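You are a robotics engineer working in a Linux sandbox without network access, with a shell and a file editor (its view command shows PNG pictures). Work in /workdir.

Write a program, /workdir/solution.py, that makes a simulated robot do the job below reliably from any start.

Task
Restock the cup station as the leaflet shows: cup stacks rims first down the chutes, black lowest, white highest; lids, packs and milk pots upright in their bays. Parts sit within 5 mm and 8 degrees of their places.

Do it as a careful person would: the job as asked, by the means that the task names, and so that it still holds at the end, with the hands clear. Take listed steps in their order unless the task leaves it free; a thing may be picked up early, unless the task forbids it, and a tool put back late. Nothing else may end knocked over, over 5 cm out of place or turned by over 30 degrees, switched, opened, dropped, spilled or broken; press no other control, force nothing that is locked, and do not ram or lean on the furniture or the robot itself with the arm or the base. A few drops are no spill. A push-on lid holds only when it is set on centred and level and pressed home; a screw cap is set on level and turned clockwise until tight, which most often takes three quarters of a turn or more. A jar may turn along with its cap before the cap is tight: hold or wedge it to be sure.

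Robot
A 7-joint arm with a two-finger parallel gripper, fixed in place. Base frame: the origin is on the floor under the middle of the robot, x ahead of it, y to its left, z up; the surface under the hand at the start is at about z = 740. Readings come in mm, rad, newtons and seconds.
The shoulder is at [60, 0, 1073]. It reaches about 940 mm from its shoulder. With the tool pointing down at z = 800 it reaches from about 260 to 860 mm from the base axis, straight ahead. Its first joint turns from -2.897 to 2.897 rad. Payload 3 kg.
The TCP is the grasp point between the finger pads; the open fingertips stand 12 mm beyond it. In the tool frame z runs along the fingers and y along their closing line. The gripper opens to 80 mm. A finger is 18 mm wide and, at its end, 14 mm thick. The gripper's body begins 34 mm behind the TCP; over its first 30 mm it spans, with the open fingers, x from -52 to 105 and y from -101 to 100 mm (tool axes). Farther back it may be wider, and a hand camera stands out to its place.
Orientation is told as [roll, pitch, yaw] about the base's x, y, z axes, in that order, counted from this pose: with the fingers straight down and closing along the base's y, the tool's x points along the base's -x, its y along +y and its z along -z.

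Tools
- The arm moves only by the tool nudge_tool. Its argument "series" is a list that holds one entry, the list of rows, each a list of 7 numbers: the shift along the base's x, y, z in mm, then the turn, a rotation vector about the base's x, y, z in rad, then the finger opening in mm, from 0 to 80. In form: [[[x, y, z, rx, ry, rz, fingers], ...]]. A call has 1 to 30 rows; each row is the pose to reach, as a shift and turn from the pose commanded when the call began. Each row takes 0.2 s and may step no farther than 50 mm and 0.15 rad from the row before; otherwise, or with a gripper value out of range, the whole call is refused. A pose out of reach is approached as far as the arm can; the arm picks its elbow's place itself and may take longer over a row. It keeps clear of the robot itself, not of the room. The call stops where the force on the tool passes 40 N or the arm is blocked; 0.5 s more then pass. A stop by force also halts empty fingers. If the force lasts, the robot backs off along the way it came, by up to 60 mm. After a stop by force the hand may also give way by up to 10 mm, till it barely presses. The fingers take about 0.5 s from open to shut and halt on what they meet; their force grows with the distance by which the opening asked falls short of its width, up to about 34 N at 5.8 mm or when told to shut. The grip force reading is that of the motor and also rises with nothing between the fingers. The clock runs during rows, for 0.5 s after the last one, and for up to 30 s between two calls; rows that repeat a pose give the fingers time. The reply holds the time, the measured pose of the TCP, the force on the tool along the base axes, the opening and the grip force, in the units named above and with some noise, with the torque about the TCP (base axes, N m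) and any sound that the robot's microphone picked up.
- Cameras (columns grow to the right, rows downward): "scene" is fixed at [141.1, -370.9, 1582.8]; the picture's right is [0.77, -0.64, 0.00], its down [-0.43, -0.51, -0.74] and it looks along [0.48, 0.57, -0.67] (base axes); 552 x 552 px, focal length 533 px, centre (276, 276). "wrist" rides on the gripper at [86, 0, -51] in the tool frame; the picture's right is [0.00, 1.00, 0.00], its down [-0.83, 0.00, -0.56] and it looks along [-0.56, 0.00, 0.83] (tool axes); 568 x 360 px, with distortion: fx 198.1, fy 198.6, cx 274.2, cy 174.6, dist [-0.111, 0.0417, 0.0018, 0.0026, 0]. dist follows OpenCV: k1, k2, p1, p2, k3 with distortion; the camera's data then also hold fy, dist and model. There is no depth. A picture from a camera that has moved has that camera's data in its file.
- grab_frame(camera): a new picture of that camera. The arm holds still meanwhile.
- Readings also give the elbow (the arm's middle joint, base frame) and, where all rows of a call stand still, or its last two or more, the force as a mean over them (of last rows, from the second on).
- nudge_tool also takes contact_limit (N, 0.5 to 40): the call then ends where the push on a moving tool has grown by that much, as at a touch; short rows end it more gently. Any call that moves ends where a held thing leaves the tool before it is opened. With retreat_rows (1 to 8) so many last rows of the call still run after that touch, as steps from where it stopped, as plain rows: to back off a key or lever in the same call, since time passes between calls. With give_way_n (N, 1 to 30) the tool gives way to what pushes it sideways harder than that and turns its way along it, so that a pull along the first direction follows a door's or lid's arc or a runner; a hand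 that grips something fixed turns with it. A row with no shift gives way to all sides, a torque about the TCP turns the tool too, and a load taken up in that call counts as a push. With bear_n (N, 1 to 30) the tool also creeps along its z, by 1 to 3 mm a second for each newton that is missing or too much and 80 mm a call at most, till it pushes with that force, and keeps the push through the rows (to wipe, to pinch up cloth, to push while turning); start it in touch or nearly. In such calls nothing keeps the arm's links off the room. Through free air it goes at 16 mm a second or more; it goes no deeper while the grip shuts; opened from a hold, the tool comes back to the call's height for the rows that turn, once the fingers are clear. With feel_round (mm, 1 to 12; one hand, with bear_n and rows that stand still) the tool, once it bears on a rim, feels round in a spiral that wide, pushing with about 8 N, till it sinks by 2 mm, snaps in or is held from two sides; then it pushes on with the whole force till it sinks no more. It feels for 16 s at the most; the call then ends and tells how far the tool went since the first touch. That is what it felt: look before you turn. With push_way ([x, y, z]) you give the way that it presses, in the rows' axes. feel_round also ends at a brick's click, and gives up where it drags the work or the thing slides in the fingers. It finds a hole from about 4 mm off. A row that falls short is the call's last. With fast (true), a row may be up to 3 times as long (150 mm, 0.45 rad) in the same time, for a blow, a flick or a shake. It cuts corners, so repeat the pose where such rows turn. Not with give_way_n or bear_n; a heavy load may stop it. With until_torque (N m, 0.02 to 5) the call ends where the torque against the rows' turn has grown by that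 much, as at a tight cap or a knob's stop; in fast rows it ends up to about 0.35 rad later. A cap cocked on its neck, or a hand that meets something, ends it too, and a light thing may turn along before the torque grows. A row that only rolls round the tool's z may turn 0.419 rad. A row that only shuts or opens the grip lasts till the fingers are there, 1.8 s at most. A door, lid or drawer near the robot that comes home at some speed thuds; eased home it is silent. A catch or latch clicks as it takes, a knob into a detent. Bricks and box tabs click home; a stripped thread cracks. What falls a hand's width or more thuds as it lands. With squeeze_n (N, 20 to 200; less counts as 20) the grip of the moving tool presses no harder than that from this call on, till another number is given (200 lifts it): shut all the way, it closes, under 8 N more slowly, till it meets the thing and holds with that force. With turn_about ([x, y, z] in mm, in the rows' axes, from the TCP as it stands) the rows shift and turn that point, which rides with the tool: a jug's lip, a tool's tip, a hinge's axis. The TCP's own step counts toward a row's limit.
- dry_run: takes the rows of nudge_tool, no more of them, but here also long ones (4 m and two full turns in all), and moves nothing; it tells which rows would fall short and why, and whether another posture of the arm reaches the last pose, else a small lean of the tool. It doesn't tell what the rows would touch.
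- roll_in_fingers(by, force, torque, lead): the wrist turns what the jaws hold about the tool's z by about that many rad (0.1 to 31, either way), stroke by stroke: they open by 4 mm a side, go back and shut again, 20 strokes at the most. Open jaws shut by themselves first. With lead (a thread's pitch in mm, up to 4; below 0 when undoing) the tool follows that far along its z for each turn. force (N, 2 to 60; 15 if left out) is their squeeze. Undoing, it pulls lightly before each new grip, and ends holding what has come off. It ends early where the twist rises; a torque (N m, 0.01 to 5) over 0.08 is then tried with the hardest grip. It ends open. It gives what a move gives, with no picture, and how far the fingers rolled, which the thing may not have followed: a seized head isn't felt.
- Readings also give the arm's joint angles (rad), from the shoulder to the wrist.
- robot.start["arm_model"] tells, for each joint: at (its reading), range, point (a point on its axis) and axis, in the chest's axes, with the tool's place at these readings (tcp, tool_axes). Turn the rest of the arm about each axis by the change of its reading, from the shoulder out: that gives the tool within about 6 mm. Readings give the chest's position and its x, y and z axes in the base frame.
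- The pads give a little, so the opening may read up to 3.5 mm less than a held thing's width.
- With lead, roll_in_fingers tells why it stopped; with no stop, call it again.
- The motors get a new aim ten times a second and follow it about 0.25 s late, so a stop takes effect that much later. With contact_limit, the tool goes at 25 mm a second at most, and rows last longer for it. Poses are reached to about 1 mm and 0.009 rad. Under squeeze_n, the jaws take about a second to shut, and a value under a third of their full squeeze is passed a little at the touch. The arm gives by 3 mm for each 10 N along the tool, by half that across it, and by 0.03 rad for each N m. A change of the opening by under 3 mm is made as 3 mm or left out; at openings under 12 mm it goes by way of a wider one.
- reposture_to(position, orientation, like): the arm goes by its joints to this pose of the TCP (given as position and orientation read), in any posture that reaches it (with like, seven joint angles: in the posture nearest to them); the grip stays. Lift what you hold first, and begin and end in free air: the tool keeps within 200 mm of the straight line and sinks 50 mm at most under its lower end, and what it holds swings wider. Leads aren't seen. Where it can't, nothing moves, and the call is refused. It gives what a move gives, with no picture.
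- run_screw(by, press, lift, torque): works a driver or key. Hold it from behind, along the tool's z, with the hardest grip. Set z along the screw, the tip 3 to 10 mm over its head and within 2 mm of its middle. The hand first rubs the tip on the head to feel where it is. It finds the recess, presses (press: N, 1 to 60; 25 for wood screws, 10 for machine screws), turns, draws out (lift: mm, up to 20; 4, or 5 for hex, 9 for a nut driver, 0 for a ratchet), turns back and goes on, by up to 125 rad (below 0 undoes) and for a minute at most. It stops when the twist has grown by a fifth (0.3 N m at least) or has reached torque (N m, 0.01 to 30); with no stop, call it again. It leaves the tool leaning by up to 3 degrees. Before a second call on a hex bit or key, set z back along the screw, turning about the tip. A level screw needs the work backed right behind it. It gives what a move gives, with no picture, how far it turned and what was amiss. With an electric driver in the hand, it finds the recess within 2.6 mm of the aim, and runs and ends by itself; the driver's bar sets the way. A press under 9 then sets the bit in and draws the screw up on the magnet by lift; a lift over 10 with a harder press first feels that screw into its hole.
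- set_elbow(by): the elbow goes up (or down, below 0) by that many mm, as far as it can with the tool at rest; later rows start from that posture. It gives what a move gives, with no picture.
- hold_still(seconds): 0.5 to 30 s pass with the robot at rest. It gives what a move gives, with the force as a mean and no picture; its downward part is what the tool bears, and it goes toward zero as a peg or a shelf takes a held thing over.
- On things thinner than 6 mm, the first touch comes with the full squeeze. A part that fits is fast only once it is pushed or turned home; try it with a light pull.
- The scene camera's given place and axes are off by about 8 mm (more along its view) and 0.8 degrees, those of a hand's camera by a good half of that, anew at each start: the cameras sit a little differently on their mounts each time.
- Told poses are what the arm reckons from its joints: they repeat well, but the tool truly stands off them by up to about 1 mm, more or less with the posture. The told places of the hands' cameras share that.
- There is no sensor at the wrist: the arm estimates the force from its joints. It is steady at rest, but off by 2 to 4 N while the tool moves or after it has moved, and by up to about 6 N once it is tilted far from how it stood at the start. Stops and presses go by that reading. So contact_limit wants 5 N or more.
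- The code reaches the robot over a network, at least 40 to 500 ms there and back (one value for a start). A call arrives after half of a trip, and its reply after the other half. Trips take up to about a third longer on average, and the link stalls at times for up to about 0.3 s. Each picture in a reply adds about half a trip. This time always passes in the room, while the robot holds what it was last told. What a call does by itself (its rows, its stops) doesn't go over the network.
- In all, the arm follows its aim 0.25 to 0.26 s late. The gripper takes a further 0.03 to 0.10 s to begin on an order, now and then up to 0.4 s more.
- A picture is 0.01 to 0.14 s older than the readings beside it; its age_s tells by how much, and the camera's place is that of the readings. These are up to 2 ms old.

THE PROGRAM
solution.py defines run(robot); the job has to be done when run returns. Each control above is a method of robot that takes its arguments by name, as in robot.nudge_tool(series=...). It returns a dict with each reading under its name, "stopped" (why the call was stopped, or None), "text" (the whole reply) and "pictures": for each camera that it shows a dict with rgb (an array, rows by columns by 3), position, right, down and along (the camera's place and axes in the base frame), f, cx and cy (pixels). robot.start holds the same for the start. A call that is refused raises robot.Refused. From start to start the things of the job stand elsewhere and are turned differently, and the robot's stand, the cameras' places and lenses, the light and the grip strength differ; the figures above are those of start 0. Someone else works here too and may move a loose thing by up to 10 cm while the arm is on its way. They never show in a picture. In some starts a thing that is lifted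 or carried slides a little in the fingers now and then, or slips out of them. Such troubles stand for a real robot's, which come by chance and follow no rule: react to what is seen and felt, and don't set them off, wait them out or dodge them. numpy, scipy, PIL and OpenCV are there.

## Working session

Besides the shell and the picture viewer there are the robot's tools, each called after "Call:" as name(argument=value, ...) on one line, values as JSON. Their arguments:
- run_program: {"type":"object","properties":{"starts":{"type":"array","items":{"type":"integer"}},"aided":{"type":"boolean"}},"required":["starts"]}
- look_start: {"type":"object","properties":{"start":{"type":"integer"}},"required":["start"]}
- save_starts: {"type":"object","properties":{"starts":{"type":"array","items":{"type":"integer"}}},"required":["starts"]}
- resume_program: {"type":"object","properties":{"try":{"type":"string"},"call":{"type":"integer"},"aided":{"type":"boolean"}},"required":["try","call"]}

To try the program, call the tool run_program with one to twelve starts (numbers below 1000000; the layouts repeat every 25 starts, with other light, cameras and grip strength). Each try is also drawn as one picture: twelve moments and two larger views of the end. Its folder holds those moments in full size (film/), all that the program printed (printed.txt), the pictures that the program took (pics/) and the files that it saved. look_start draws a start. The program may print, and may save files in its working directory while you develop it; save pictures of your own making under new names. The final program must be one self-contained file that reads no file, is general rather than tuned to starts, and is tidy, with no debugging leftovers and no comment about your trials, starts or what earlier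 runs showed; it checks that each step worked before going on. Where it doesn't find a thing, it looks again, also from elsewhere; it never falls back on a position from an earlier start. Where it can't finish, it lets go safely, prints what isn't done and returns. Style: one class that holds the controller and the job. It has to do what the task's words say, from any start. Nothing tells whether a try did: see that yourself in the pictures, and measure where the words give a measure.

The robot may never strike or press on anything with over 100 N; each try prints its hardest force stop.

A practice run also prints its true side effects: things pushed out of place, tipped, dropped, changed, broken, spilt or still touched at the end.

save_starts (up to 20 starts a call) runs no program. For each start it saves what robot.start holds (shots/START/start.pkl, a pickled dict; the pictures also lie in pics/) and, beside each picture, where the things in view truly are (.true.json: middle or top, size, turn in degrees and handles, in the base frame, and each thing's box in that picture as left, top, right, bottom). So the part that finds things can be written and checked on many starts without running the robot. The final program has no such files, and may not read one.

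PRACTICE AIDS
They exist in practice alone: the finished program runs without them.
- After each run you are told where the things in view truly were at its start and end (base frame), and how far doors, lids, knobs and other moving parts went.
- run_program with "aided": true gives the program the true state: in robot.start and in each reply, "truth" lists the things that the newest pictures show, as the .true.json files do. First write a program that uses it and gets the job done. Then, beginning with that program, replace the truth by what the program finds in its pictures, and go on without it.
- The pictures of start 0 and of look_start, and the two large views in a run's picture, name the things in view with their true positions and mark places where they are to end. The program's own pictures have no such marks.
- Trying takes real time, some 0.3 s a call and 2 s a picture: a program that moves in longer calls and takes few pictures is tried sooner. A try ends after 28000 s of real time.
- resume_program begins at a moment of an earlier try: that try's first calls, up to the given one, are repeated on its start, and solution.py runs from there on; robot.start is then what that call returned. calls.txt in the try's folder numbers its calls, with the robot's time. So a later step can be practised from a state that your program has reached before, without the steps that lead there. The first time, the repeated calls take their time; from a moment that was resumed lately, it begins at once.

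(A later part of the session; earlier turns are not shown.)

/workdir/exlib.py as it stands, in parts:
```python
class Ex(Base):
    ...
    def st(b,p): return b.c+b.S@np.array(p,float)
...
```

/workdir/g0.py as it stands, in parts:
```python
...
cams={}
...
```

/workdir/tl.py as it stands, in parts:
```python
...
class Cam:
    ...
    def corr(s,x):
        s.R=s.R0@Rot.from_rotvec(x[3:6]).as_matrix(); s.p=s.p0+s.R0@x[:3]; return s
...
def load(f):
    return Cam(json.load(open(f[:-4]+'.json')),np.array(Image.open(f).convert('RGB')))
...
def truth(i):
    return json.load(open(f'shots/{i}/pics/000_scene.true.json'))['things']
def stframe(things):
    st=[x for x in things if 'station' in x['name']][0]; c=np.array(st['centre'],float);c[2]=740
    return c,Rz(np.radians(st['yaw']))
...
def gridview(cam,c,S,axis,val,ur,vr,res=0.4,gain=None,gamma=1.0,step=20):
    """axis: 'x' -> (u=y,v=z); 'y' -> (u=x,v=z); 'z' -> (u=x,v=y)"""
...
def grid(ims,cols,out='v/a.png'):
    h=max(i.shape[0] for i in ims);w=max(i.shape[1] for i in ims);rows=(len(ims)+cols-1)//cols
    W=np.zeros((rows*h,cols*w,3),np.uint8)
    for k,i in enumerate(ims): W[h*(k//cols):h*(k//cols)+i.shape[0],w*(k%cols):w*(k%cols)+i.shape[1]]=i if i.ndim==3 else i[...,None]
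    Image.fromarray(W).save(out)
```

```bash
cd /workdir; cat tl.py t5.py g0.py t7.py ex4.py mont.py
```

```text
import numpy as np, json, pickle, cv2, glob
from PIL import Image, ImageDraw
from scipy.spatial.transform import Rotation as Rot
def Rz(a): return Rot.from_rotvec([0,0,a]).as_matrix()
class Cam:
    def __init__(s,d,rgb=None):
        s.p=np.array(d['position'],float); R=np.array([d['right'],d['down'],d['along']],float).T
        u,_,vt=np.linalg.svd(R); s.R=u@vt
        s.f=d['f'];s.fy=d.get('fy',d['f']);s.cx=d['cx'];s.cy=d['cy'];s.dist=np.array(d.get('dist',[0]*5),float)
        s.rgb=d['rgb'] if rgb is None else rgb
        s.p0=s.p.copy();s.R0=s.R.copy()
    def corr(s,x):
        s.R=s.R0@Rot.from_rotvec(x[3:6]).as_matrix(); s.p=s.p0+s.R0@x[:3]; return s
    def proj(s,P):
        q=(np.asarray(P,float)-s.p)@s.R; z=np.maximum(q[...,2],1e-3); x=q[...,0]/z;y=q[...,1]/z
        k1,k2,p1,p2,k3=s.dist; r=x*x+y*y; g=1+r*(k1+r*(k2+r*k3))
        return np.stack([s.f*(x*g+2*p1*x*y+p2*(r+2*x*x))+s.cx, s.fy*(y*g+p1*(r+2*y*y)+2*p2*x*y)+s.cy],-1)
    def ray(s,uv):
        uv=np.asarray(uv,float); xd=(uv[...,0]-s.cx)/s.f; yd=(uv[...,1]-s.cy)/s.fy; x,y=xd.copy(),yd.copy()
        k1,k2,p1,p2,k3=s.dist
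        for _ in range(25):
            r=x*x+y*y; g=1+r*(k1+r*(k2+r*k3))
            x,y=(xd-2*p1*x*y-p2*(r+2*x*x))/g,(yd-p1*(r+2*y*y)-2*p2*x*y)/g
        d=np.stack([x,y,np.ones_like(x)],-1)@s.R.T; return d/np.linalg.norm(d,axis=-1,keepdims=True)
    def onz(s,uv,z):
        d=s.ray(uv); return s.p+d*((z-s.p[2])/d[...,2])[...,None]
    def plane(s,O,U,V,w,h,interp=cv2.INTER_CUBIC):
        i,j=np.meshgrid(np.arange(w),np.arange(h)); P=np.array(O)+i[...,None]*np.array(U)+j[...,None]*np.array(V)
        uv=s.proj(P).astype(np.float32); return cv2.remap(s.rgb,uv[...,0],uv[...,1],interp)
def load(f):
    return Cam(json.load(open(f[:-4]+'.json')),np.array(Image.open(f).convert('RGB')))
def tri(cams,uvs):
    A=np.zeros((3,3));b=np.zeros(3)
    for c,uv in zip(cams,uvs):
        d=c.ray(uv);M=np.eye(3)-np.outer(d,d);A+=M;b+=M@c.p
    return np.linalg.solve(A,b)
def truth(i):
    return json.load(open(f'shots/{i}/pics/000_scene.true.json'))['things']
def stframe(things):
    st=[x for x in things if 'station' in x['name']][0]; c=np.array(st['centre'],float);c[2]=740
    return c,Rz(np.radians(st['yaw']))
from scipy.optimize import least_squares
def sample(img,uv):
    sh=uv.shape[:-1]; m=uv.reshape(-1,1,2).astype(np.float32)
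    from scipy.ndimage import map_coordinates
    return map_coordinates(img,[m[:,0,1],m[:,0,0]],order=1,mode='nearest').reshape(sh)
def edges(cam,img,P,T,sign,rng=3.0,N=None):
    """P points, T tangents, N 3D direction toward which img changes by sign. returns uv, normal, strength"""
    uv=cam.proj(P); t=cam.proj(P+0.2*T)-uv; t/=np.linalg.norm(t,axis=1,keepdims=True)+1e-9
    n=np.stack([-t[:,1],t[:,0]],1); s=np.sign(((cam.proj(P+0.2*N)-uv)*n).sum(1)); n*=s[:,None]
    o=np.arange(-rng-0.5,rng+0.51,0.25)
    pr=sum(sample(img,uv[:,None]+o[None,:,None]*n[:,None]+k*t[:,None]) for k in (-0.7,0,0.7))/3
    g=(pr[:,4:]-pr[:,:-4])*np.reshape(sign,(-1,1)); oo=o[2:-2]
    g=cv2.GaussianBlur(g,(7,1),1.5,sigmaY=0)
    k=g.argmax(1); ok=(k>0)&(k<len(oo)-1); k=np.clip(k,1,len(oo)-2); i=np.arange(len(k))
    a,b,c=g[i,k-1],g[i,k],g[i,k+1]; d=oo[k]+0.25*0.5*(a-c)/np.minimum(a-2*b+c,-1e-9)
    h,w=img.shape; ok&=(uv[:,0]>4)&(uv[:,0]<w-5)&(uv[:,1]>4)&(uv[:,1]<h-5)&(((P-cam.p)@cam.R[:,2])>10)
    return uv+d[:,None]*n,n,b*ok
def circ(c,r,n=32):
    a=np.arange(n)*2*np.pi/n; N=np.stack([np.cos(a),np.sin(a),0*a],1)
    return np.array(c)+r*N,np.stack([-N[:,1],N[:,0],0*a],1),N
def seg(a,b,N,n=12):
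    a=np.array(a,float);b=np.array(b,float);t=(np.arange(n)+.5)/n
    return a+t[:,None]*(b-a),np.tile((b-a)/np.linalg.norm(b-a),(n,1)),np.tile(np.array(N,float),(n,1))
def gridview(cam,c,S,axis,val,ur,vr,res=0.4,gain=None,gamma=1.0,step=20):
    """axis: 'x' -> (u=y,v=z); 'y' -> (u=x,v=z); 'z' -> (u=x,v=y)"""
    e=np.eye(3); iu,iv,iw={'x':(1,2,0),'y':(0,2,1),'z':(0,1,2)}[axis]
    O=e[iu]*ur[0]+e[iv]*vr[1]+e[iw]*val; w=int((ur[1]-ur[0])/res);h=int((vr[1]-vr[0])/res)
    im=cam.plane(c+S@O,S@e[iu]*res,-S@e[iv]*res,w,h)
    im=(255*(im/255.)**gamma).astype(np.uint8).copy()
    for u in range(int(np.ceil(ur[0]/step))*step,int(ur[1]),step):
        cv2.putText(im,str(u),(int((u-ur[0])/res)-8,h-3),0,0.33,(255,255,0),1)
        for v in range(int(np.ceil(vr[0]/step))*step,int(vr[1]),step):
            cv2.circle(im,(int(round((u-ur[0])/res)),int(round((vr[1]-v)/res))),1,(255,0,0),-1)
    for v in range(int(np.ceil(vr[0]/step))*step,int(vr[1]),step):
        cv2.putText(im,str(v),(0,int((vr[1]-v)/res)+3),0,0.33,(255,255,0),1)
    return im
def grid(ims,cols,out='v/a.png'):
    h=max(i.shape[0] for i in ims);w=max(i.shape[1] for i in ims);rows=(len(ims)+cols-1)//cols
    W=np.zeros((rows*h,cols*w,3),np.uint8)
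    for k,i in enumerate(ims): W[h*(k//cols):h*(k//cols)+i.shape[0],w*(k%cols):w*(k%cols)+i.shape[1]]=i if i.ndim==3 else i[...,None]
    Image.fromarray(W).save(out)
from tl import *
c,S=stframe(truth(0)); x=np.load('cal5.npy')
cams={}
for n in (2,4,7,10,12,14,16,19,21,23,25,28,32): cams[('b',n)]=load(f'runs/006_start0/pics/{n:03d}_wrist.png')
for n in (2,4,7,10,12,24,26,28,31,34): cams[('a',n)]=load(f'runs/005_start0/pics/{n:03d}_wrist.png')
names='hx hy hz rx ry rz sx sy syaw zt hw y0 y1 yc pitch rw zp rp p0x p0y p1x p1y p2x p2y p3x p3y'.split()
v=np.r_[x[:6],0,0,0,17,108,-107,-60,-84,51,17,25.8,15.8,x[7:]]
def model(v):
    d=dict(zip(names,v)); Q=S@Rz(d['syaw']); o=c+S@np.array([d['sx'],0,0]); zt=d['zt'];hw=d['hw'];y0=d['y0'];y1=d['y1']
    L=[('side',seg((-hw,y0+3,zt),(-hw,y1-3,zt),(1,0,0),8)),('side',seg((hw,y0+3,zt),(hw,y1-3,zt),(-1,0,0),8)),('back',seg((-hw+3,y1,zt),(hw-3,y1,zt),(0,-1,0),24)),('front',seg((-hw+3,y0,zt),(hw-3,y0,zt),(0,1,0),24))]
    L+=[('well',circ(((k-1.5)*d['pitch'],d['yc'],zt),d['rw'],24)) for k in range(4)]
    L=[(n,(P@Q.T+o,T@Q.T,N@Q.T)) for n,(P,T,N) in L]
    for j in range(4):
        P,T,N=circ((d[f'p{j}x'],d[f'p{j}y'],d['zp']),d['rp'],24); L.append(('pot',(P@S.T+c,T@S.T,N@S.T)))
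    return np.concatenate([[n]*len(m[0]) for n,m in L]),*[np.vstack([m[i] for n,m in L]) for i in range(3)]
for it,rng in enumerate((6,4,3,2,1.5,1.5)):
    kind,P,T,N=model(v); obs={}
    for k,cam in cams.items():
        cam.corr(v[:6]); g=cam.rgb[...,0].astype(np.float32)
        uv,n,s=edges(cam,g,P,T,1,rng,N)
        V=cam.p-P; V/=np.linalg.norm(V,axis=1,keepdims=True); face=(V*N).sum(1)
        ok=(s>5)&np.where(kind=='well',face<-0.1,True)&np.where(kind=='pot',np.abs(cam.ray(uv)@cam.R[:,2])>0.6,True)
        ok&=~((kind=='side')&(face<-0.0))&~((kind=='front')&(face<-0.0))
        obs[k]=(np.where(ok)[0],uv[ok],n[ok])
    def res(v):
        _,P,_,_=model(v)
        return np.concatenate([((cams[k].corr(v[:6]).proj(P[i])-uv)*n).sum(1) for k,(i,uv,n) in obs.items()]+[[v[7]]])
    r=least_squares(res,v,loss='cauchy',f_scale=0.4,x_scale=np.where(np.isin(names,['rx','ry','rz','syaw']),0.005,1)); v=r.x
    print(len(r.fun),np.median(np.abs(r.fun)))
print({n:round(float(a),4 if abs(a)<.1 else 2) for n,a in zip(names,v)})
j=0
for k,(i,uv,n) in obs.items():
    f=r.fun[j:j+len(i)];j+=len(i); print(k,len(i),{q:round(float(np.median(f[kind[i]==q])),2) for q in set(kind[i])},np.median(np.abs(f)).round(2))
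np.save('cal6.npy',v)
from tl import *
c,S=stframe(truth(0)); v=np.load('cal6.npy'); c=c+S@np.array([v[6],0,0]); S=S@Rz(v[8])
cams={}
for f in sorted(glob.glob('runs/006_start0/pics/*wrist.png')): cams[int(f.split('/')[-1][:3])]=load(f).corr(v[:6])
for f in sorted(glob.glob('runs/005_start0/pics/*wrist.png')): cams[100+int(f.split('/')[-1][:3])]=load(f).corr(v[:6])
def T(*o):
    cs=[cams[k] for k,_,_ in o]; uv=[np.array([567-((x%852+.5)/1.5-.5),359-((y%540+.5)/1.5-.5)]) for _,x,y in o]
    P=tri(cs,uv); return ((P-c)@S).round(1),[round(float(np.linalg.norm(a.proj(P)-b)),1) for a,b in zip(cs,uv)]
from col import *
from scipy.optimize import minimize
B=body(6); B=B[(B[:,2]>-90)]; F=fingers(67); H=np.vstack([B,F])
def env(P,lid=False):
    A=P.copy(); A[...,0]=np.abs(A[...,0])
    return {'tower':np.minimum.reduce([box(A,(142,-104,0),(208,110,98)),box(A,(142,-55,0),(208,110,146))]),
     'cup':cyl(A,np.array([175,-20,35.]),np.array([0,-.707,.707]),28,136),
     'packbay':box(P,(-106,10,0),(106,65,77)),'packs':box(P,(-104,14.5,0),(104,61,146)),
     'lidwall':np.minimum.reduce([box(P,(-105,-60,0),(105,-57.5,36.5)),box(A,(33.5,-60,0),(35.5,10,36.5)),box(A,(102.5,-60,0),(105,10,36.5))]),
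     'plate':box(P,(-105,-109,0),(105,-62,20.5))}
a=np.arange(24)*np.pi/12; L=np.array([(30.5*np.cos(t),30.5*np.sin(t),z) for t in a for z in np.linspace(0,38,12)])
def geo(x,al,be,drop,off):
    psi,az,X,Y=x; Q=Rot.from_rotvec(np.radians(be)*np.array([np.sin(az),-np.cos(az),0])).as_matrix()
    o=np.array([X,Y,8+drop+30.5*np.sin(np.radians(be))])
    Rg=Rz(np.pi/2-psi); R=Q@Rg@Ry(-np.radians(al))@Rz(np.pi)@R0
    p=o+Q@(Rg@np.array([-off,0,0])+[0,0,39])
    return {k:v.min() for k,v in env(H@R.T+p).items()},min(v.min() for v in env(L@Q.T+o).values())
for al in (0,20,35,50):
  for be in (0,6,12,18):
    for drop in (6,15):
        f=lambda x:(lambda g:-min(g[0].values())+5*max(0,1.2-g[1]))(geo(x,al,be,drop,5))
        r=min((minimize(f,[p0,0.3,68,-24],method='Nelder-Mead',options=dict(maxfev=200,initial_simplex=np.array([p0,0.3,68,-24])+np.vstack([np.zeros(4),np.diag([.1,.3,1,1])]))) for p0 in (0.4,)),key=lambda r:r.fun)
        g=geo(r.x,al,be,drop,5)
        print(al,be,drop,'clear',round(-r.fun,1),np.degrees(r.x[:2]).round(),r.x[2:].round(1),{k:round(float(v),1) for k,v in g[0].items() if v<8},round(g[1],1))
def run(robot):
    b=Ex(robot)
    def widths(name,xy,yaw,zs,op):
        R=Rz(np.radians(yaw))@R0; b.up(); b.rep([*xy,1050],R); b.fingers(op)
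        for z in zs:
            b.go([*xy,740+z],R); w=b.fingers(0,squeeze_n=20); print(name,yaw,z,w,b.r['position'],b.r['wrist_force'])
            if z!=zs[-1]: b.fingers(op)
        return R
    # cup
    R=widths('cup',(393,444),0,(143,135,125,108,116),64)
    b.up(1100); b.snap(); print(b.robot.hold_still(seconds=1)['text'])
    a=b.S@np.array([0,-1,1])/2**.5; n=b.S@np.array([0,1,1])/2**.5
    R=b.S@Rz(np.pi/2)@Ry(-np.pi/4)@R0; L=b.st([174.3,-6,177])+31.5*n
    b.rep(L+a*130+[0,0,30],R); b.go(L+a*130,R); r=b.snap(); print('cup held',b.tr('brown',r),b.loc(b.p)); b.go(L+a*40,R); b.push(-a*35); b.snap(); b.fingers(58); b.go(L+a*130,R); r=b.snap(); print('cup',b.tr('brown',r))
    # lid
    R=widths('lid',(573,-75),90,(55,53,51,49,47,44,42),78)
    b.up(); b.snap(); R=b.S@Rz(np.pi/2)@R0; b.rep(b.st([0,-24,300]),R); b.go(b.st([0,-24,85]),R); b.snap(); b.go(b.st([0,-24,62]),R); b.push([0,0,-18]); b.fingers(70); b.go(b.st([0,-24,200]),R); r=b.snap(); print('lid',b.tr('lid',r))
    # packs
    widths('stir narrow',(656,6),-55,(105,95,82),55); b.fingers(55)
    R=widths('stir',(656,6),35,(105,95,82),60)
    b.up(); b.snap(); R=b.S@Rz(np.pi)@R0; b.rep(b.st([-17.5,37.5,310]),R); b.go(b.st([-17.5,37.5,175]),R); b.snap(); b.go(b.st([-17.5,37.5,145]),R); b.push([0,0,-30]); b.fingers(55); b.go(b.st([-17.5,37.5,250]),R); r=b.snap(); print('stir',b.tr('stir',r))
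    widths('sugar narrow',(720,-90),51,(105,95,82),55); b.fingers(55)
    R=widths('sugar',(720,-90),-39,(105,95,82),60)
    b.up(); b.snap(); R=b.S@Rz(np.pi)@R0; b.rep(b.st([-52.5,37.5,310]),R); b.go(b.st([-52.5,37.5,175]),R); b.snap(); b.go(b.st([-52.5,37.5,145]),R); b.push([0,0,-30]); b.fingers(55); b.go(b.st([-52.5,37.5,250]),R); r=b.snap(); print('sugar',b.tr('sugar',r))
    widths('coffee',(715,-197),19,(105,95,82),60); b.fingers(55)
    R=widths('pot',(562-171.35,296-21.09),0,(36,34,30,20,26),52)
    b.up(900); b.snap(); R=b.S@Rz(np.pi/2)@R0; b.go(b.st([25,-86,160]),R); b.go(b.st([25,-86,60]),R); b.snap(); b.go(b.st([25,-86,45]),R); b.push([0,0,-16]); b.fingers(48); b.go(b.st([25,-86,200]),R); r=b.snap(); print('pot',b.tr('pot',r))
    b.up(1150); b.snap('scene')
import sys,glob
from PIL import Image, ImageDraw
def mont(files,out,cols=3,scale=1,rot=False):
    ims=[Image.open(f).convert('RGB') for f in files]
    if rot: ims=[i.rotate(180) for i in ims]
    w=int(max(i.width for i in ims)*scale);h=int(max(i.height for i in ims)*scale)
    rows=(len(ims)+cols-1)//cols
    W=Image.new('RGB',(w*cols,h*rows))
    for k,i in enumerate(ims):
        i=i.resize((int(i.width*scale),int(i.height*scale)),Image.LANCZOS)
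        ImageDraw.Draw(i).text((3,3),files[k].split('/')[-1],fill=(255,255,0))
        W.paste(i,(w*(k%cols),h*(k//cols)))
    W.save(out)
if __name__=='__main__':
    mont(sys.argv[5:],sys.argv[1],int(sys.argv[2]),float(sys.argv[3]),int(sys.argv[4]))
```

View /workdir/start0/pics/000_scene.png

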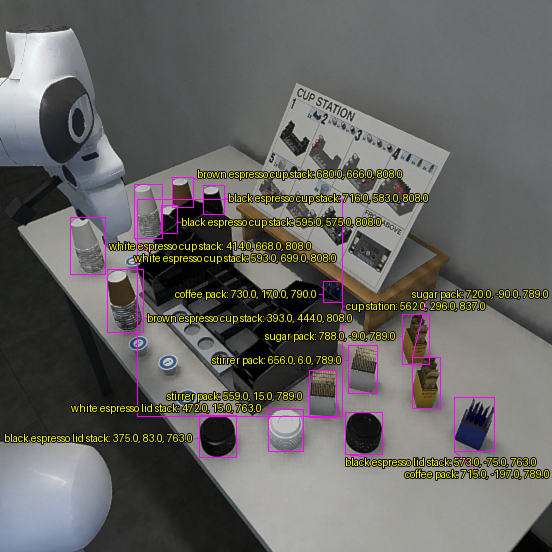

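```bash
cd /workdir; ls runs/008_start0/pics | head -50; python3 mont.py v/a.png 2 1.5 1 runs/008_start0/pics/149_wrist.png runs/008_start0/pics/155_wrist.png runs/006_start0/pics/012_wrist.png runs/006_start0/pics/014_wrist.png; cat t8.py
```

```text
000_scene.json
000_scene.png
000_wrist.json
000_wrist.png
023_wrist.json
023_wrist.png
028_wrist.json
028_wrist.png
031_wrist.json
031_wrist.png
035_wrist.json
035_wrist.png
066_wrist.json
066_wrist.png
070_wrist.json
070_wrist.png
076_wrist.json
076_wrist.png
107_wrist.json
107_wrist.png
111_wrist.json
111_wrist.png
117_wrist.json
117_wrist.png
146_wrist.json
146_wrist.png
149_wrist.json
149_wrist.png
155_wrist.json
155_wrist.png
189_wrist.json
189_wrist.png
192_wrist.json
192_wrist.png
198_wrist.json
198_wrist.png
200_scene.json
200_scene.png
from tl import *
im=np.full((820,1400,3),255,np.uint8)
def px(p): return (int(700+p[0]),int(260-p[1]*1.0)+30)
cv2.rectangle(im,px((-210,111)),px((210,-111)),(0,0,0),1)
col={'black espresso cup stack':(0,0,0),'brown espresso cup stack':(150,80,0),'white espresso cup stack':(160,160,160),'black espresso lid stack':(255,0,0),'white espresso lid stack':(255,150,150),'stirrer pack':(0,180,0),'sugar pack':(220,200,0),'coffee pack':(0,0,255)}
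md=[]
for i in range(25):
    t=truth(i); c,S=stframe(t)
    P=np.array([x['centre'][:2] for x in t[1:]]); D=np.linalg.norm(P[:,None]-P,axis=2)+np.eye(len(P))*1e3; md.append(int(D.min()))
    for x in t[1:]:
        p=(np.array(x['centre'])-c)@S; cv2.circle(im,px(p),4,col[x['name']],-1)
    p=(np.array([60,0,0])-c)@S; cv2.putText(im,str(i),px((p[0],max(p[1],-520))),0,0.45,(200,0,200),1)
    print(i,p[:2].round(),end='; ')
for x in range(-600,601,100): cv2.putText(im,str(x),px((x,270)),0,0.4,(0,0,0),1)
for y in range(-500,201,100): cv2.putText(im,str(y),px((-690,y)),0,0.4,(0,0,0),1)
print(md); Image.fromarray(im).save('v/b.png')
```

View /workdir/v/a.png

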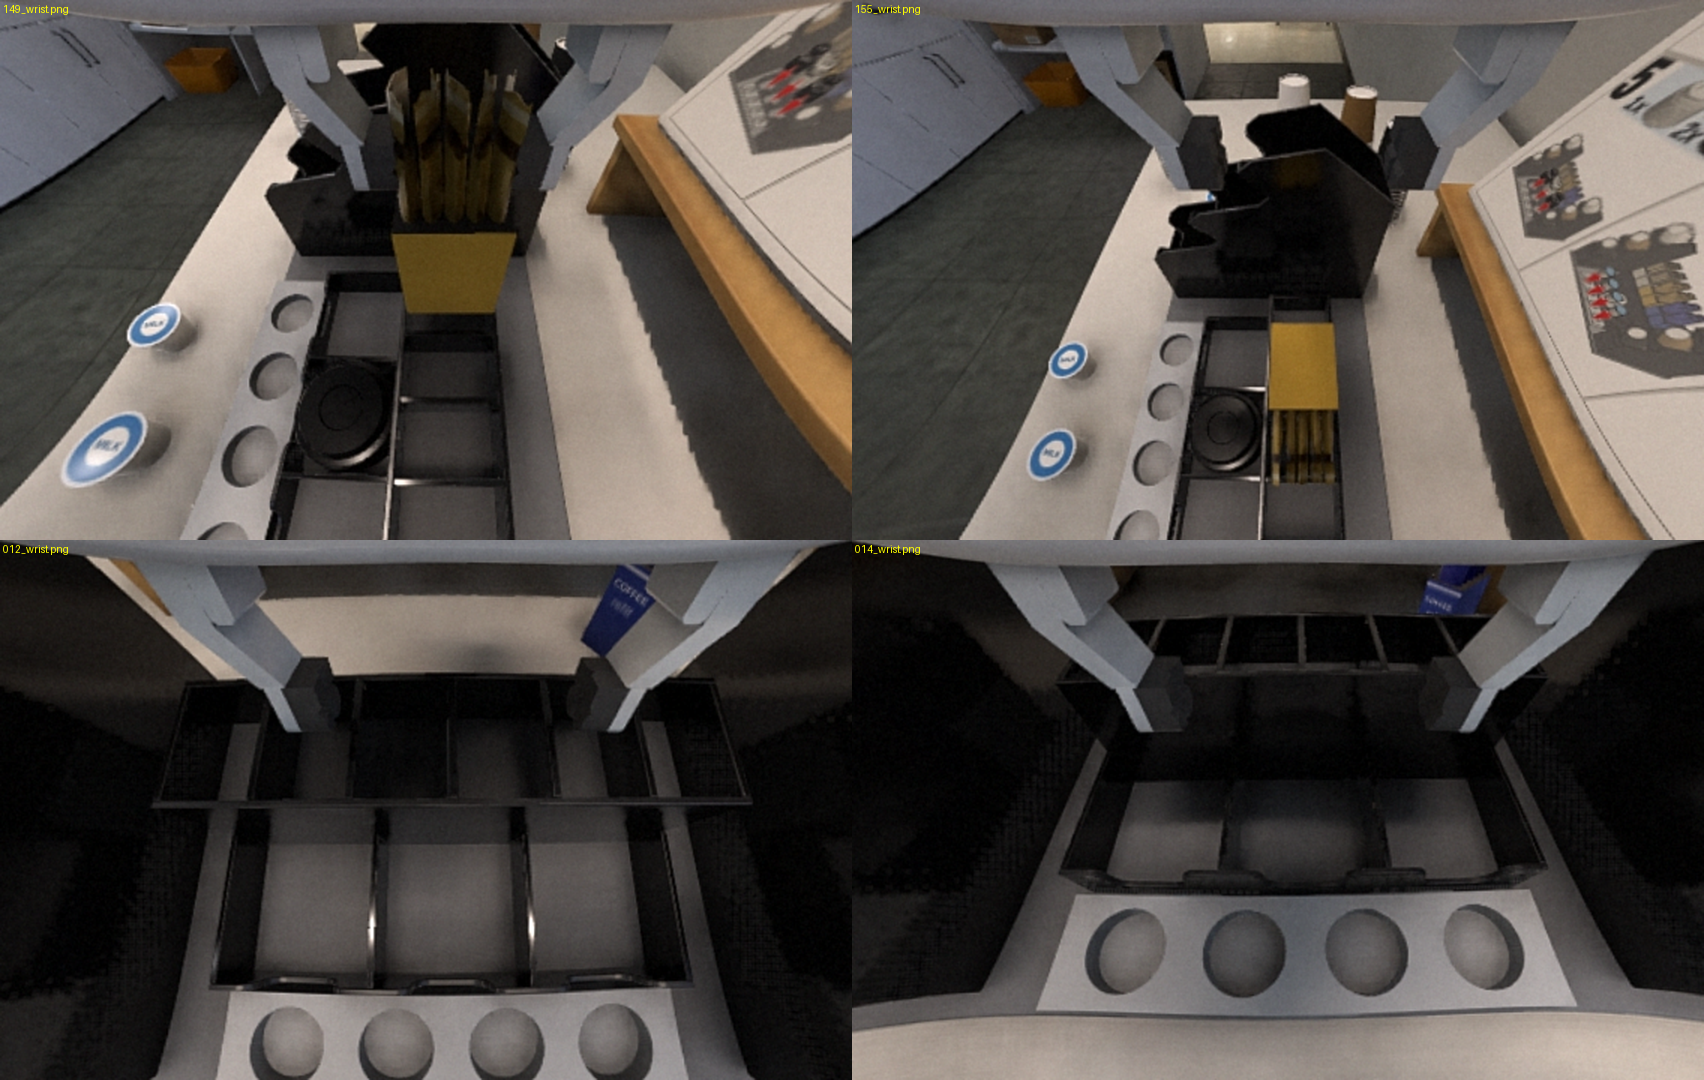

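```bash
cd /workdir; cat > m1.py <<'E'
from g0 import *
for f in sorted(glob.glob('runs/008_start0/pics/*wrist.png')): cams[200+int(f.split('/')[-1][:3])]=load(f).corr(v[:6])
for k in sorted(cams): print(k,((cams[k].p-c)@S).round(0),(cams[k].R[:,2]@S).round(2),end='; ')
ims=[gridview(cams[k],c,S,'z',76.5,(-120,120),(-5,80),0.25,gamma=0.5,step=10) for k in (12,10,349,311,317,270)]
grid(ims,2)
sz={}
for i in range(32):
    for t in truth(i): sz.setdefault(t['name'],set()).add(tuple(t['size']))
print(sz)
E
python3 m1.py
```

```text
0 [ -12. -308.  417.] [-0.01  0.57 -0.82]; 2 [ -4. -48. 299.] [-0.01  0.18 -0.98]; 4 [ -2. -54. 299.] [-0.18  0.02 -0.98]; 7 [ -0. -46. 300.] [ 0.15  0.09 -0.98]; 10 [  -4. -118.  249.] [-0.01  0.56 -0.83]; 12 [ -4. -18. 169.] [-0.01  0.26 -0.96]; 14 [ -4. -98. 150.] [-0.01  0.5  -0.86]; 16 [  -5. -188.  121.] [-0.    0.82 -0.57]; 19 [  25. -228.  101.] [-0.    0.91 -0.42]; 21 [  26. -228.  251.] [-0.01  0.82 -0.57]; 23 [ 171. -189.  250.] [-0.01  0.71 -0.7 ]; 25 [ 170. -189.  201.] [-0.01  0.82 -0.57]; 28 [ 170. -128.  280.] [-0.01  0.71 -0.71]; 30 [170. -58. 300.] [-0.    0.58 -0.82]; 32 [171. -20. 289.] [-0.01  0.18 -0.98]; 35 [ 325. -199.  249.] [-0.01  0.71 -0.7 ]; 37 [ 325. -130.  121.] [-0.    0.87 -0.5 ]; 39 [396.  -0. 151.] [-0.    0.82 -0.57]; 42 [396.   0. 251.] [-0.    0.82 -0.57]; 44 [328.   2. 260.] [ 0.32  0.39 -0.86]; 46 [288.  23. 181.] [ 0.52  0.63 -0.57]; 48 [288.  23. 280.] [ 0.45  0.55 -0.7 ]; 51 [326.  61. 249.] [-0.01  0.09 -1.  ]; 53 [-212. -176.  278.] [ 0.05  0.67 -0.75]; 56 [-299. -220.  207.] [ 0.43  0.76 -0.49]; 58 [-308. -230.  295.] [ 0.3   0.57 -0.77]; 62 [  97. -247.  461.] [ 0.    0.57 -0.82]; 65 [  99. -247.  461.] [ 0.    0.57 -0.82]; 68 [  99. -247.  461.] [ 0.    0.57 -0.82]; 71 [ 109. -248.  463.] [-0.02  0.57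 -0.82]; 100 [ -12. -308.  417.] [-0.01  0.57 -0.82]; 102 [ -4. -48. 399.] [-0.01  0.18 -0.98]; 104 [ -3. -48. 299.] [-0.01  0.18 -0.98]; 107 [ -3. -53. 299.] [-0.18  0.02 -0.98]; 110 [  2. -45. 299.] [ 0.18  0.04 -0.98]; 112 [  -4. -118.  220.] [-0.01  0.56 -0.83]; 114 [ -3.  62. 330.] [-0.    0.87 -0.5 ]; 117 [ -4. 102. 290.] [-0.    0.87 -0.5 ]; 119 [ 57. 122. 251.] [-0.01  0.77 -0.64]; 121 [-64. 122. 251.] [-0.    0.77 -0.64]; 124 [ -3. -48. 349.] [-0.01  0.51 -0.86]; 126 [-180. -117.  289.] [-0.    0.56 -0.83]; 128 [ 171. -119.  290.] [-0.01  0.56 -0.83]; 131 [ -2.  -4. 260.] [-0.71 -0.01 -0.7 ]; 134 [  1.   4. 260.] [ 0.71  0.   -0.7 ]; 136 [ -5.  -6. 254.] [ 0.68  0.09 -0.73]; 200 [ -12. -308.  417.] [-0.01  0.57 -0.82]; 223 [-152. -253.  411.] [-0.01  0.57 -0.82]; 228 [ 169. -171.  268.] [-0.01  0.98 -0.18]; 231 [169. -92. 188.] [-0.    0.98 -0.18]; 235 [ 170. -171.  268.] [-0.01  0.98 -0.18]; 266 [455.   4. 361.] [-0.57 -0.01 -0.82]; 270 [  -4. -107.  136.] [-0.01  0.57 -0.82]; 276 [  -5. -108.  251.] [-0.01  0.56 -0.83]; 307 [337.  25. 358.] [-0.4   0.44 -0.8 ]; 311 [ 67.  33. 225.] [-0.57 -0.01 -0.82]; 317 [ 66.  33. 300.] [-0.57 -0.01 -0.82]; 346 [331.  94. 361.] [ 0.35  0.44 -0.82]; 349 [ 30.  34. 226.] [-0.56 -0.01 -0.83]; 355 [ 31.  32. 301.] [-0.57 -0.01 -0.82]; 389 [  17. -255.  210.] [-0.01  0.57 -0.82]; 392 [  21. -169.  110.] [-0.01  0.57 -0.82]; 398 [  19. -170.  250.] [-0.01  0.57 -0.82]; {'cup station': {(420.0, 222.0, 194.0)}, 'black espresso cup stack': {(56.0, 56.0, 136.0)}, 'brown espresso cup stack': {(56.0, 56.0, 136.0)}, 'white espresso cup stack': {(56.0, 56.0, 136.0)}, 'black espresso lid stack': {(61.0, 61.0, 46.0)}, 'white espresso lid stack': {(61.0, 61.0, 46.0)}, 'stirrer pack': {(29.0, 44.0, 99.0)}, 'sugar pack': {(29.0, 44.0, 99.0)},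 'coffee pack': {(29.0, 44.0, 99.0)}}
```

View /workdir/v/a.png

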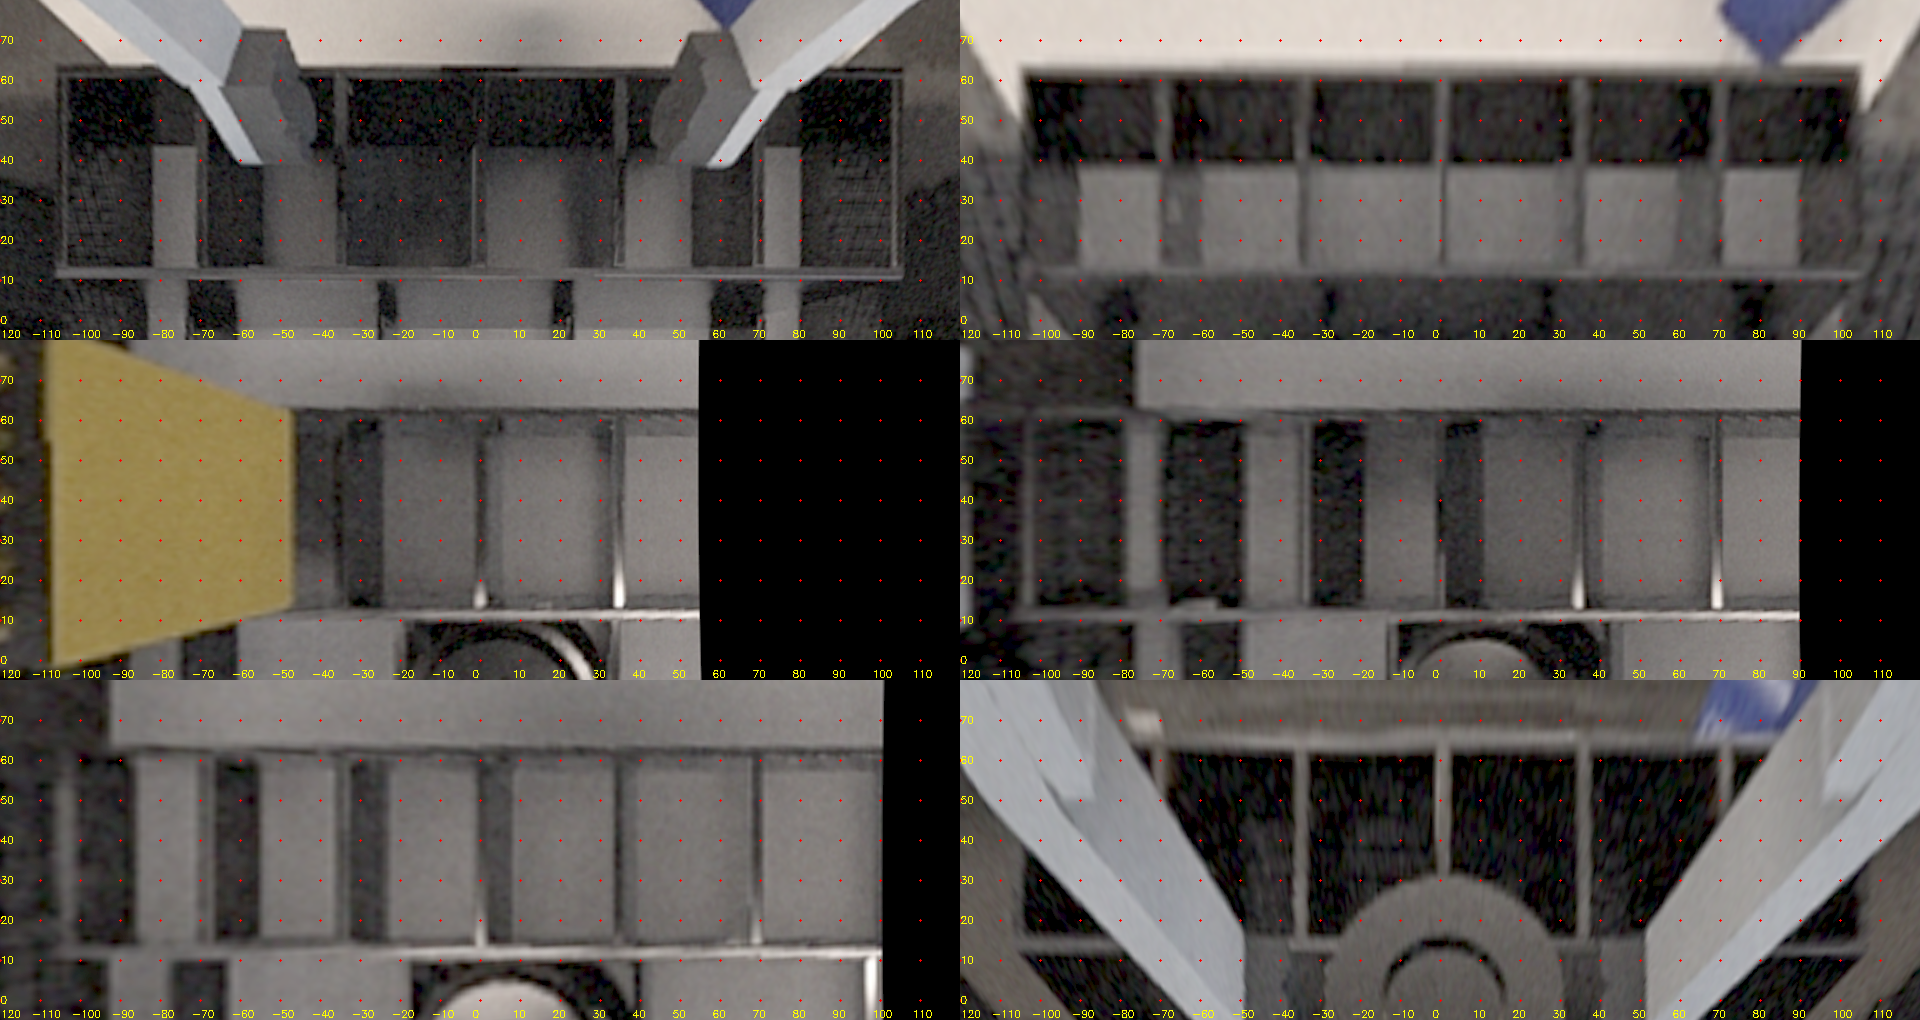

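```bash
cd /workdir; python3 mont.py v/a.png 5 0.66 1 $(for i in $(seq 0 24); do echo shots/$i/pics/000_wrist.png; done); python3 - <<'E'
import pickle,numpy as np
from tl import *
for i in range(25):
    s=pickle.load(open(f'shots/{i}/start.pkl','rb')); c,S=stframe(truth(i)); st=[x for x in truth(i) if 'station' in x['name']][0]
    print(i,np.round(s['position']),np.round(s['orientation'],2),st['centre'],st['yaw'],np.round(s['chest position']))
E
```

```text
0 [ 338.  303. 1106.] [ 0. -0.  0.] [562.0, 296.0, 837.0] -90.0 [  -0.    0. 1073.]
1 [ 398.  101. 1071.] [0. 0. 0.] [531.0, 269.0, 837.0] -91.0 [  -0.    0. 1073.]
2 [ 456.   12. 1081.] [0. 0. 0.] [507.0, -186.0, 837.0] -136.0 [  -0.    0. 1073.]
3 [ 401.  272. 1042.] [0. 0. 0.] [538.0, 243.0, 837.0] -88.0 [   0.    0. 1073.]
4 [ 445.   25. 1037.] [0. 0. 0.] [588.0, 260.0, 837.0] -90.0 [  -0.   -0. 1073.]
5 [ 396. -244. 1100.] [ 0. -0.  0.] [574.0, -208.0, 837.0] -138.0 [   0.   -0. 1073.]
6 [ 232.  406. 1035.] [-0.  0.  0.] [441.0, 371.0, 837.0] -45.0 [  -0.    0. 1073.]
7 [ 169. -348. 1065.] [0. 0. 0.] [350.0, -474.0, 837.0] 180.0 [   0.    0. 1073.]
8 [ 507.   23. 1060.] [0. 0. 0.] [512.0, 300.0, 837.0] -45.0 [   0.   -0. 1073.]
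9 [ 438.  209. 1033.] [0. 0. 0.] [474.0, 150.0, 837.0] -90.0 [   0.    0. 1073.]
10 [ 482. -151. 1015.] [-0.  0.  0.] [568.0, 192.0, 837.0] -89.0 [  -0.    0. 1073.]
11 [ 549.   68. 1015.] [0. 0. 0.] [506.0, 369.0, 837.0] -44.0 [  -0.   -0. 1073.]
12 [ 279.  390. 1026.] [0. 0. 0.] [441.0, 371.0, 837.0] -45.0 [  -0.    0. 1073.]
13 [ 332.  417. 1010.] [0. 0. 0.] [490.0, 402.0, 837.0] -43.0 [  -0.   -0. 1073.]
14 [ 406.  266. 1081.] [ 0. -0.  0.] [474.0, 250.0, 837.0] -90.0 [  -0.    0. 1073.]
15 [  57.  514. 1114.] [0. 0. 0.] [454.0, 461.0, 837.0] -53.0 [   0.    0. 1073.]
16 [ 368.  422. 1034.] [0. 0. 0.] [461.0, 407.0, 837.0] -44.0 [   0.    0. 1073.]
17 [ 376.  415. 1060.] [0. 0. 0.] [462.0, 375.0, 837.0] -44.0 [   0.    0. 1073.]
18 [ 386.   79. 1096.] [ 0.  0. -0.] [473.0, 151.0, 837.0] -91.0 [   0.   -0. 1073.]
19 [ 401.  224. 1006.] [0. 0. 0.] [459.0, 451.0, 837.0] -42.0 [  -0.   -0. 1073.]
20 [ 483.   45. 1024.] [0. 0. 0.] [589.0, -229.0, 837.0] -137.0 [   0.   -0. 1073.]
21 [ 174.  503. 1043.] [0. 0. 0.] [507.0, 259.0, 837.0] -93.0 [   0.   -0. 1073.]
22 [ 522.  -76. 1101.] [ 0. -0.  0.] [524.0, 200.0, 837.0] -90.0 [   0.    0. 1073.]
23 [ 409.  260. 1016.] [ 0.  0. -0.] [502.0, 211.0, 837.0] -86.0 [   0.    0. 1073.]
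24 [ 388.  129. 1076.] [0. 0. 0.] [498.0, 292.0, 837.0] -48.0 [  -0.    0. 1073.]
```

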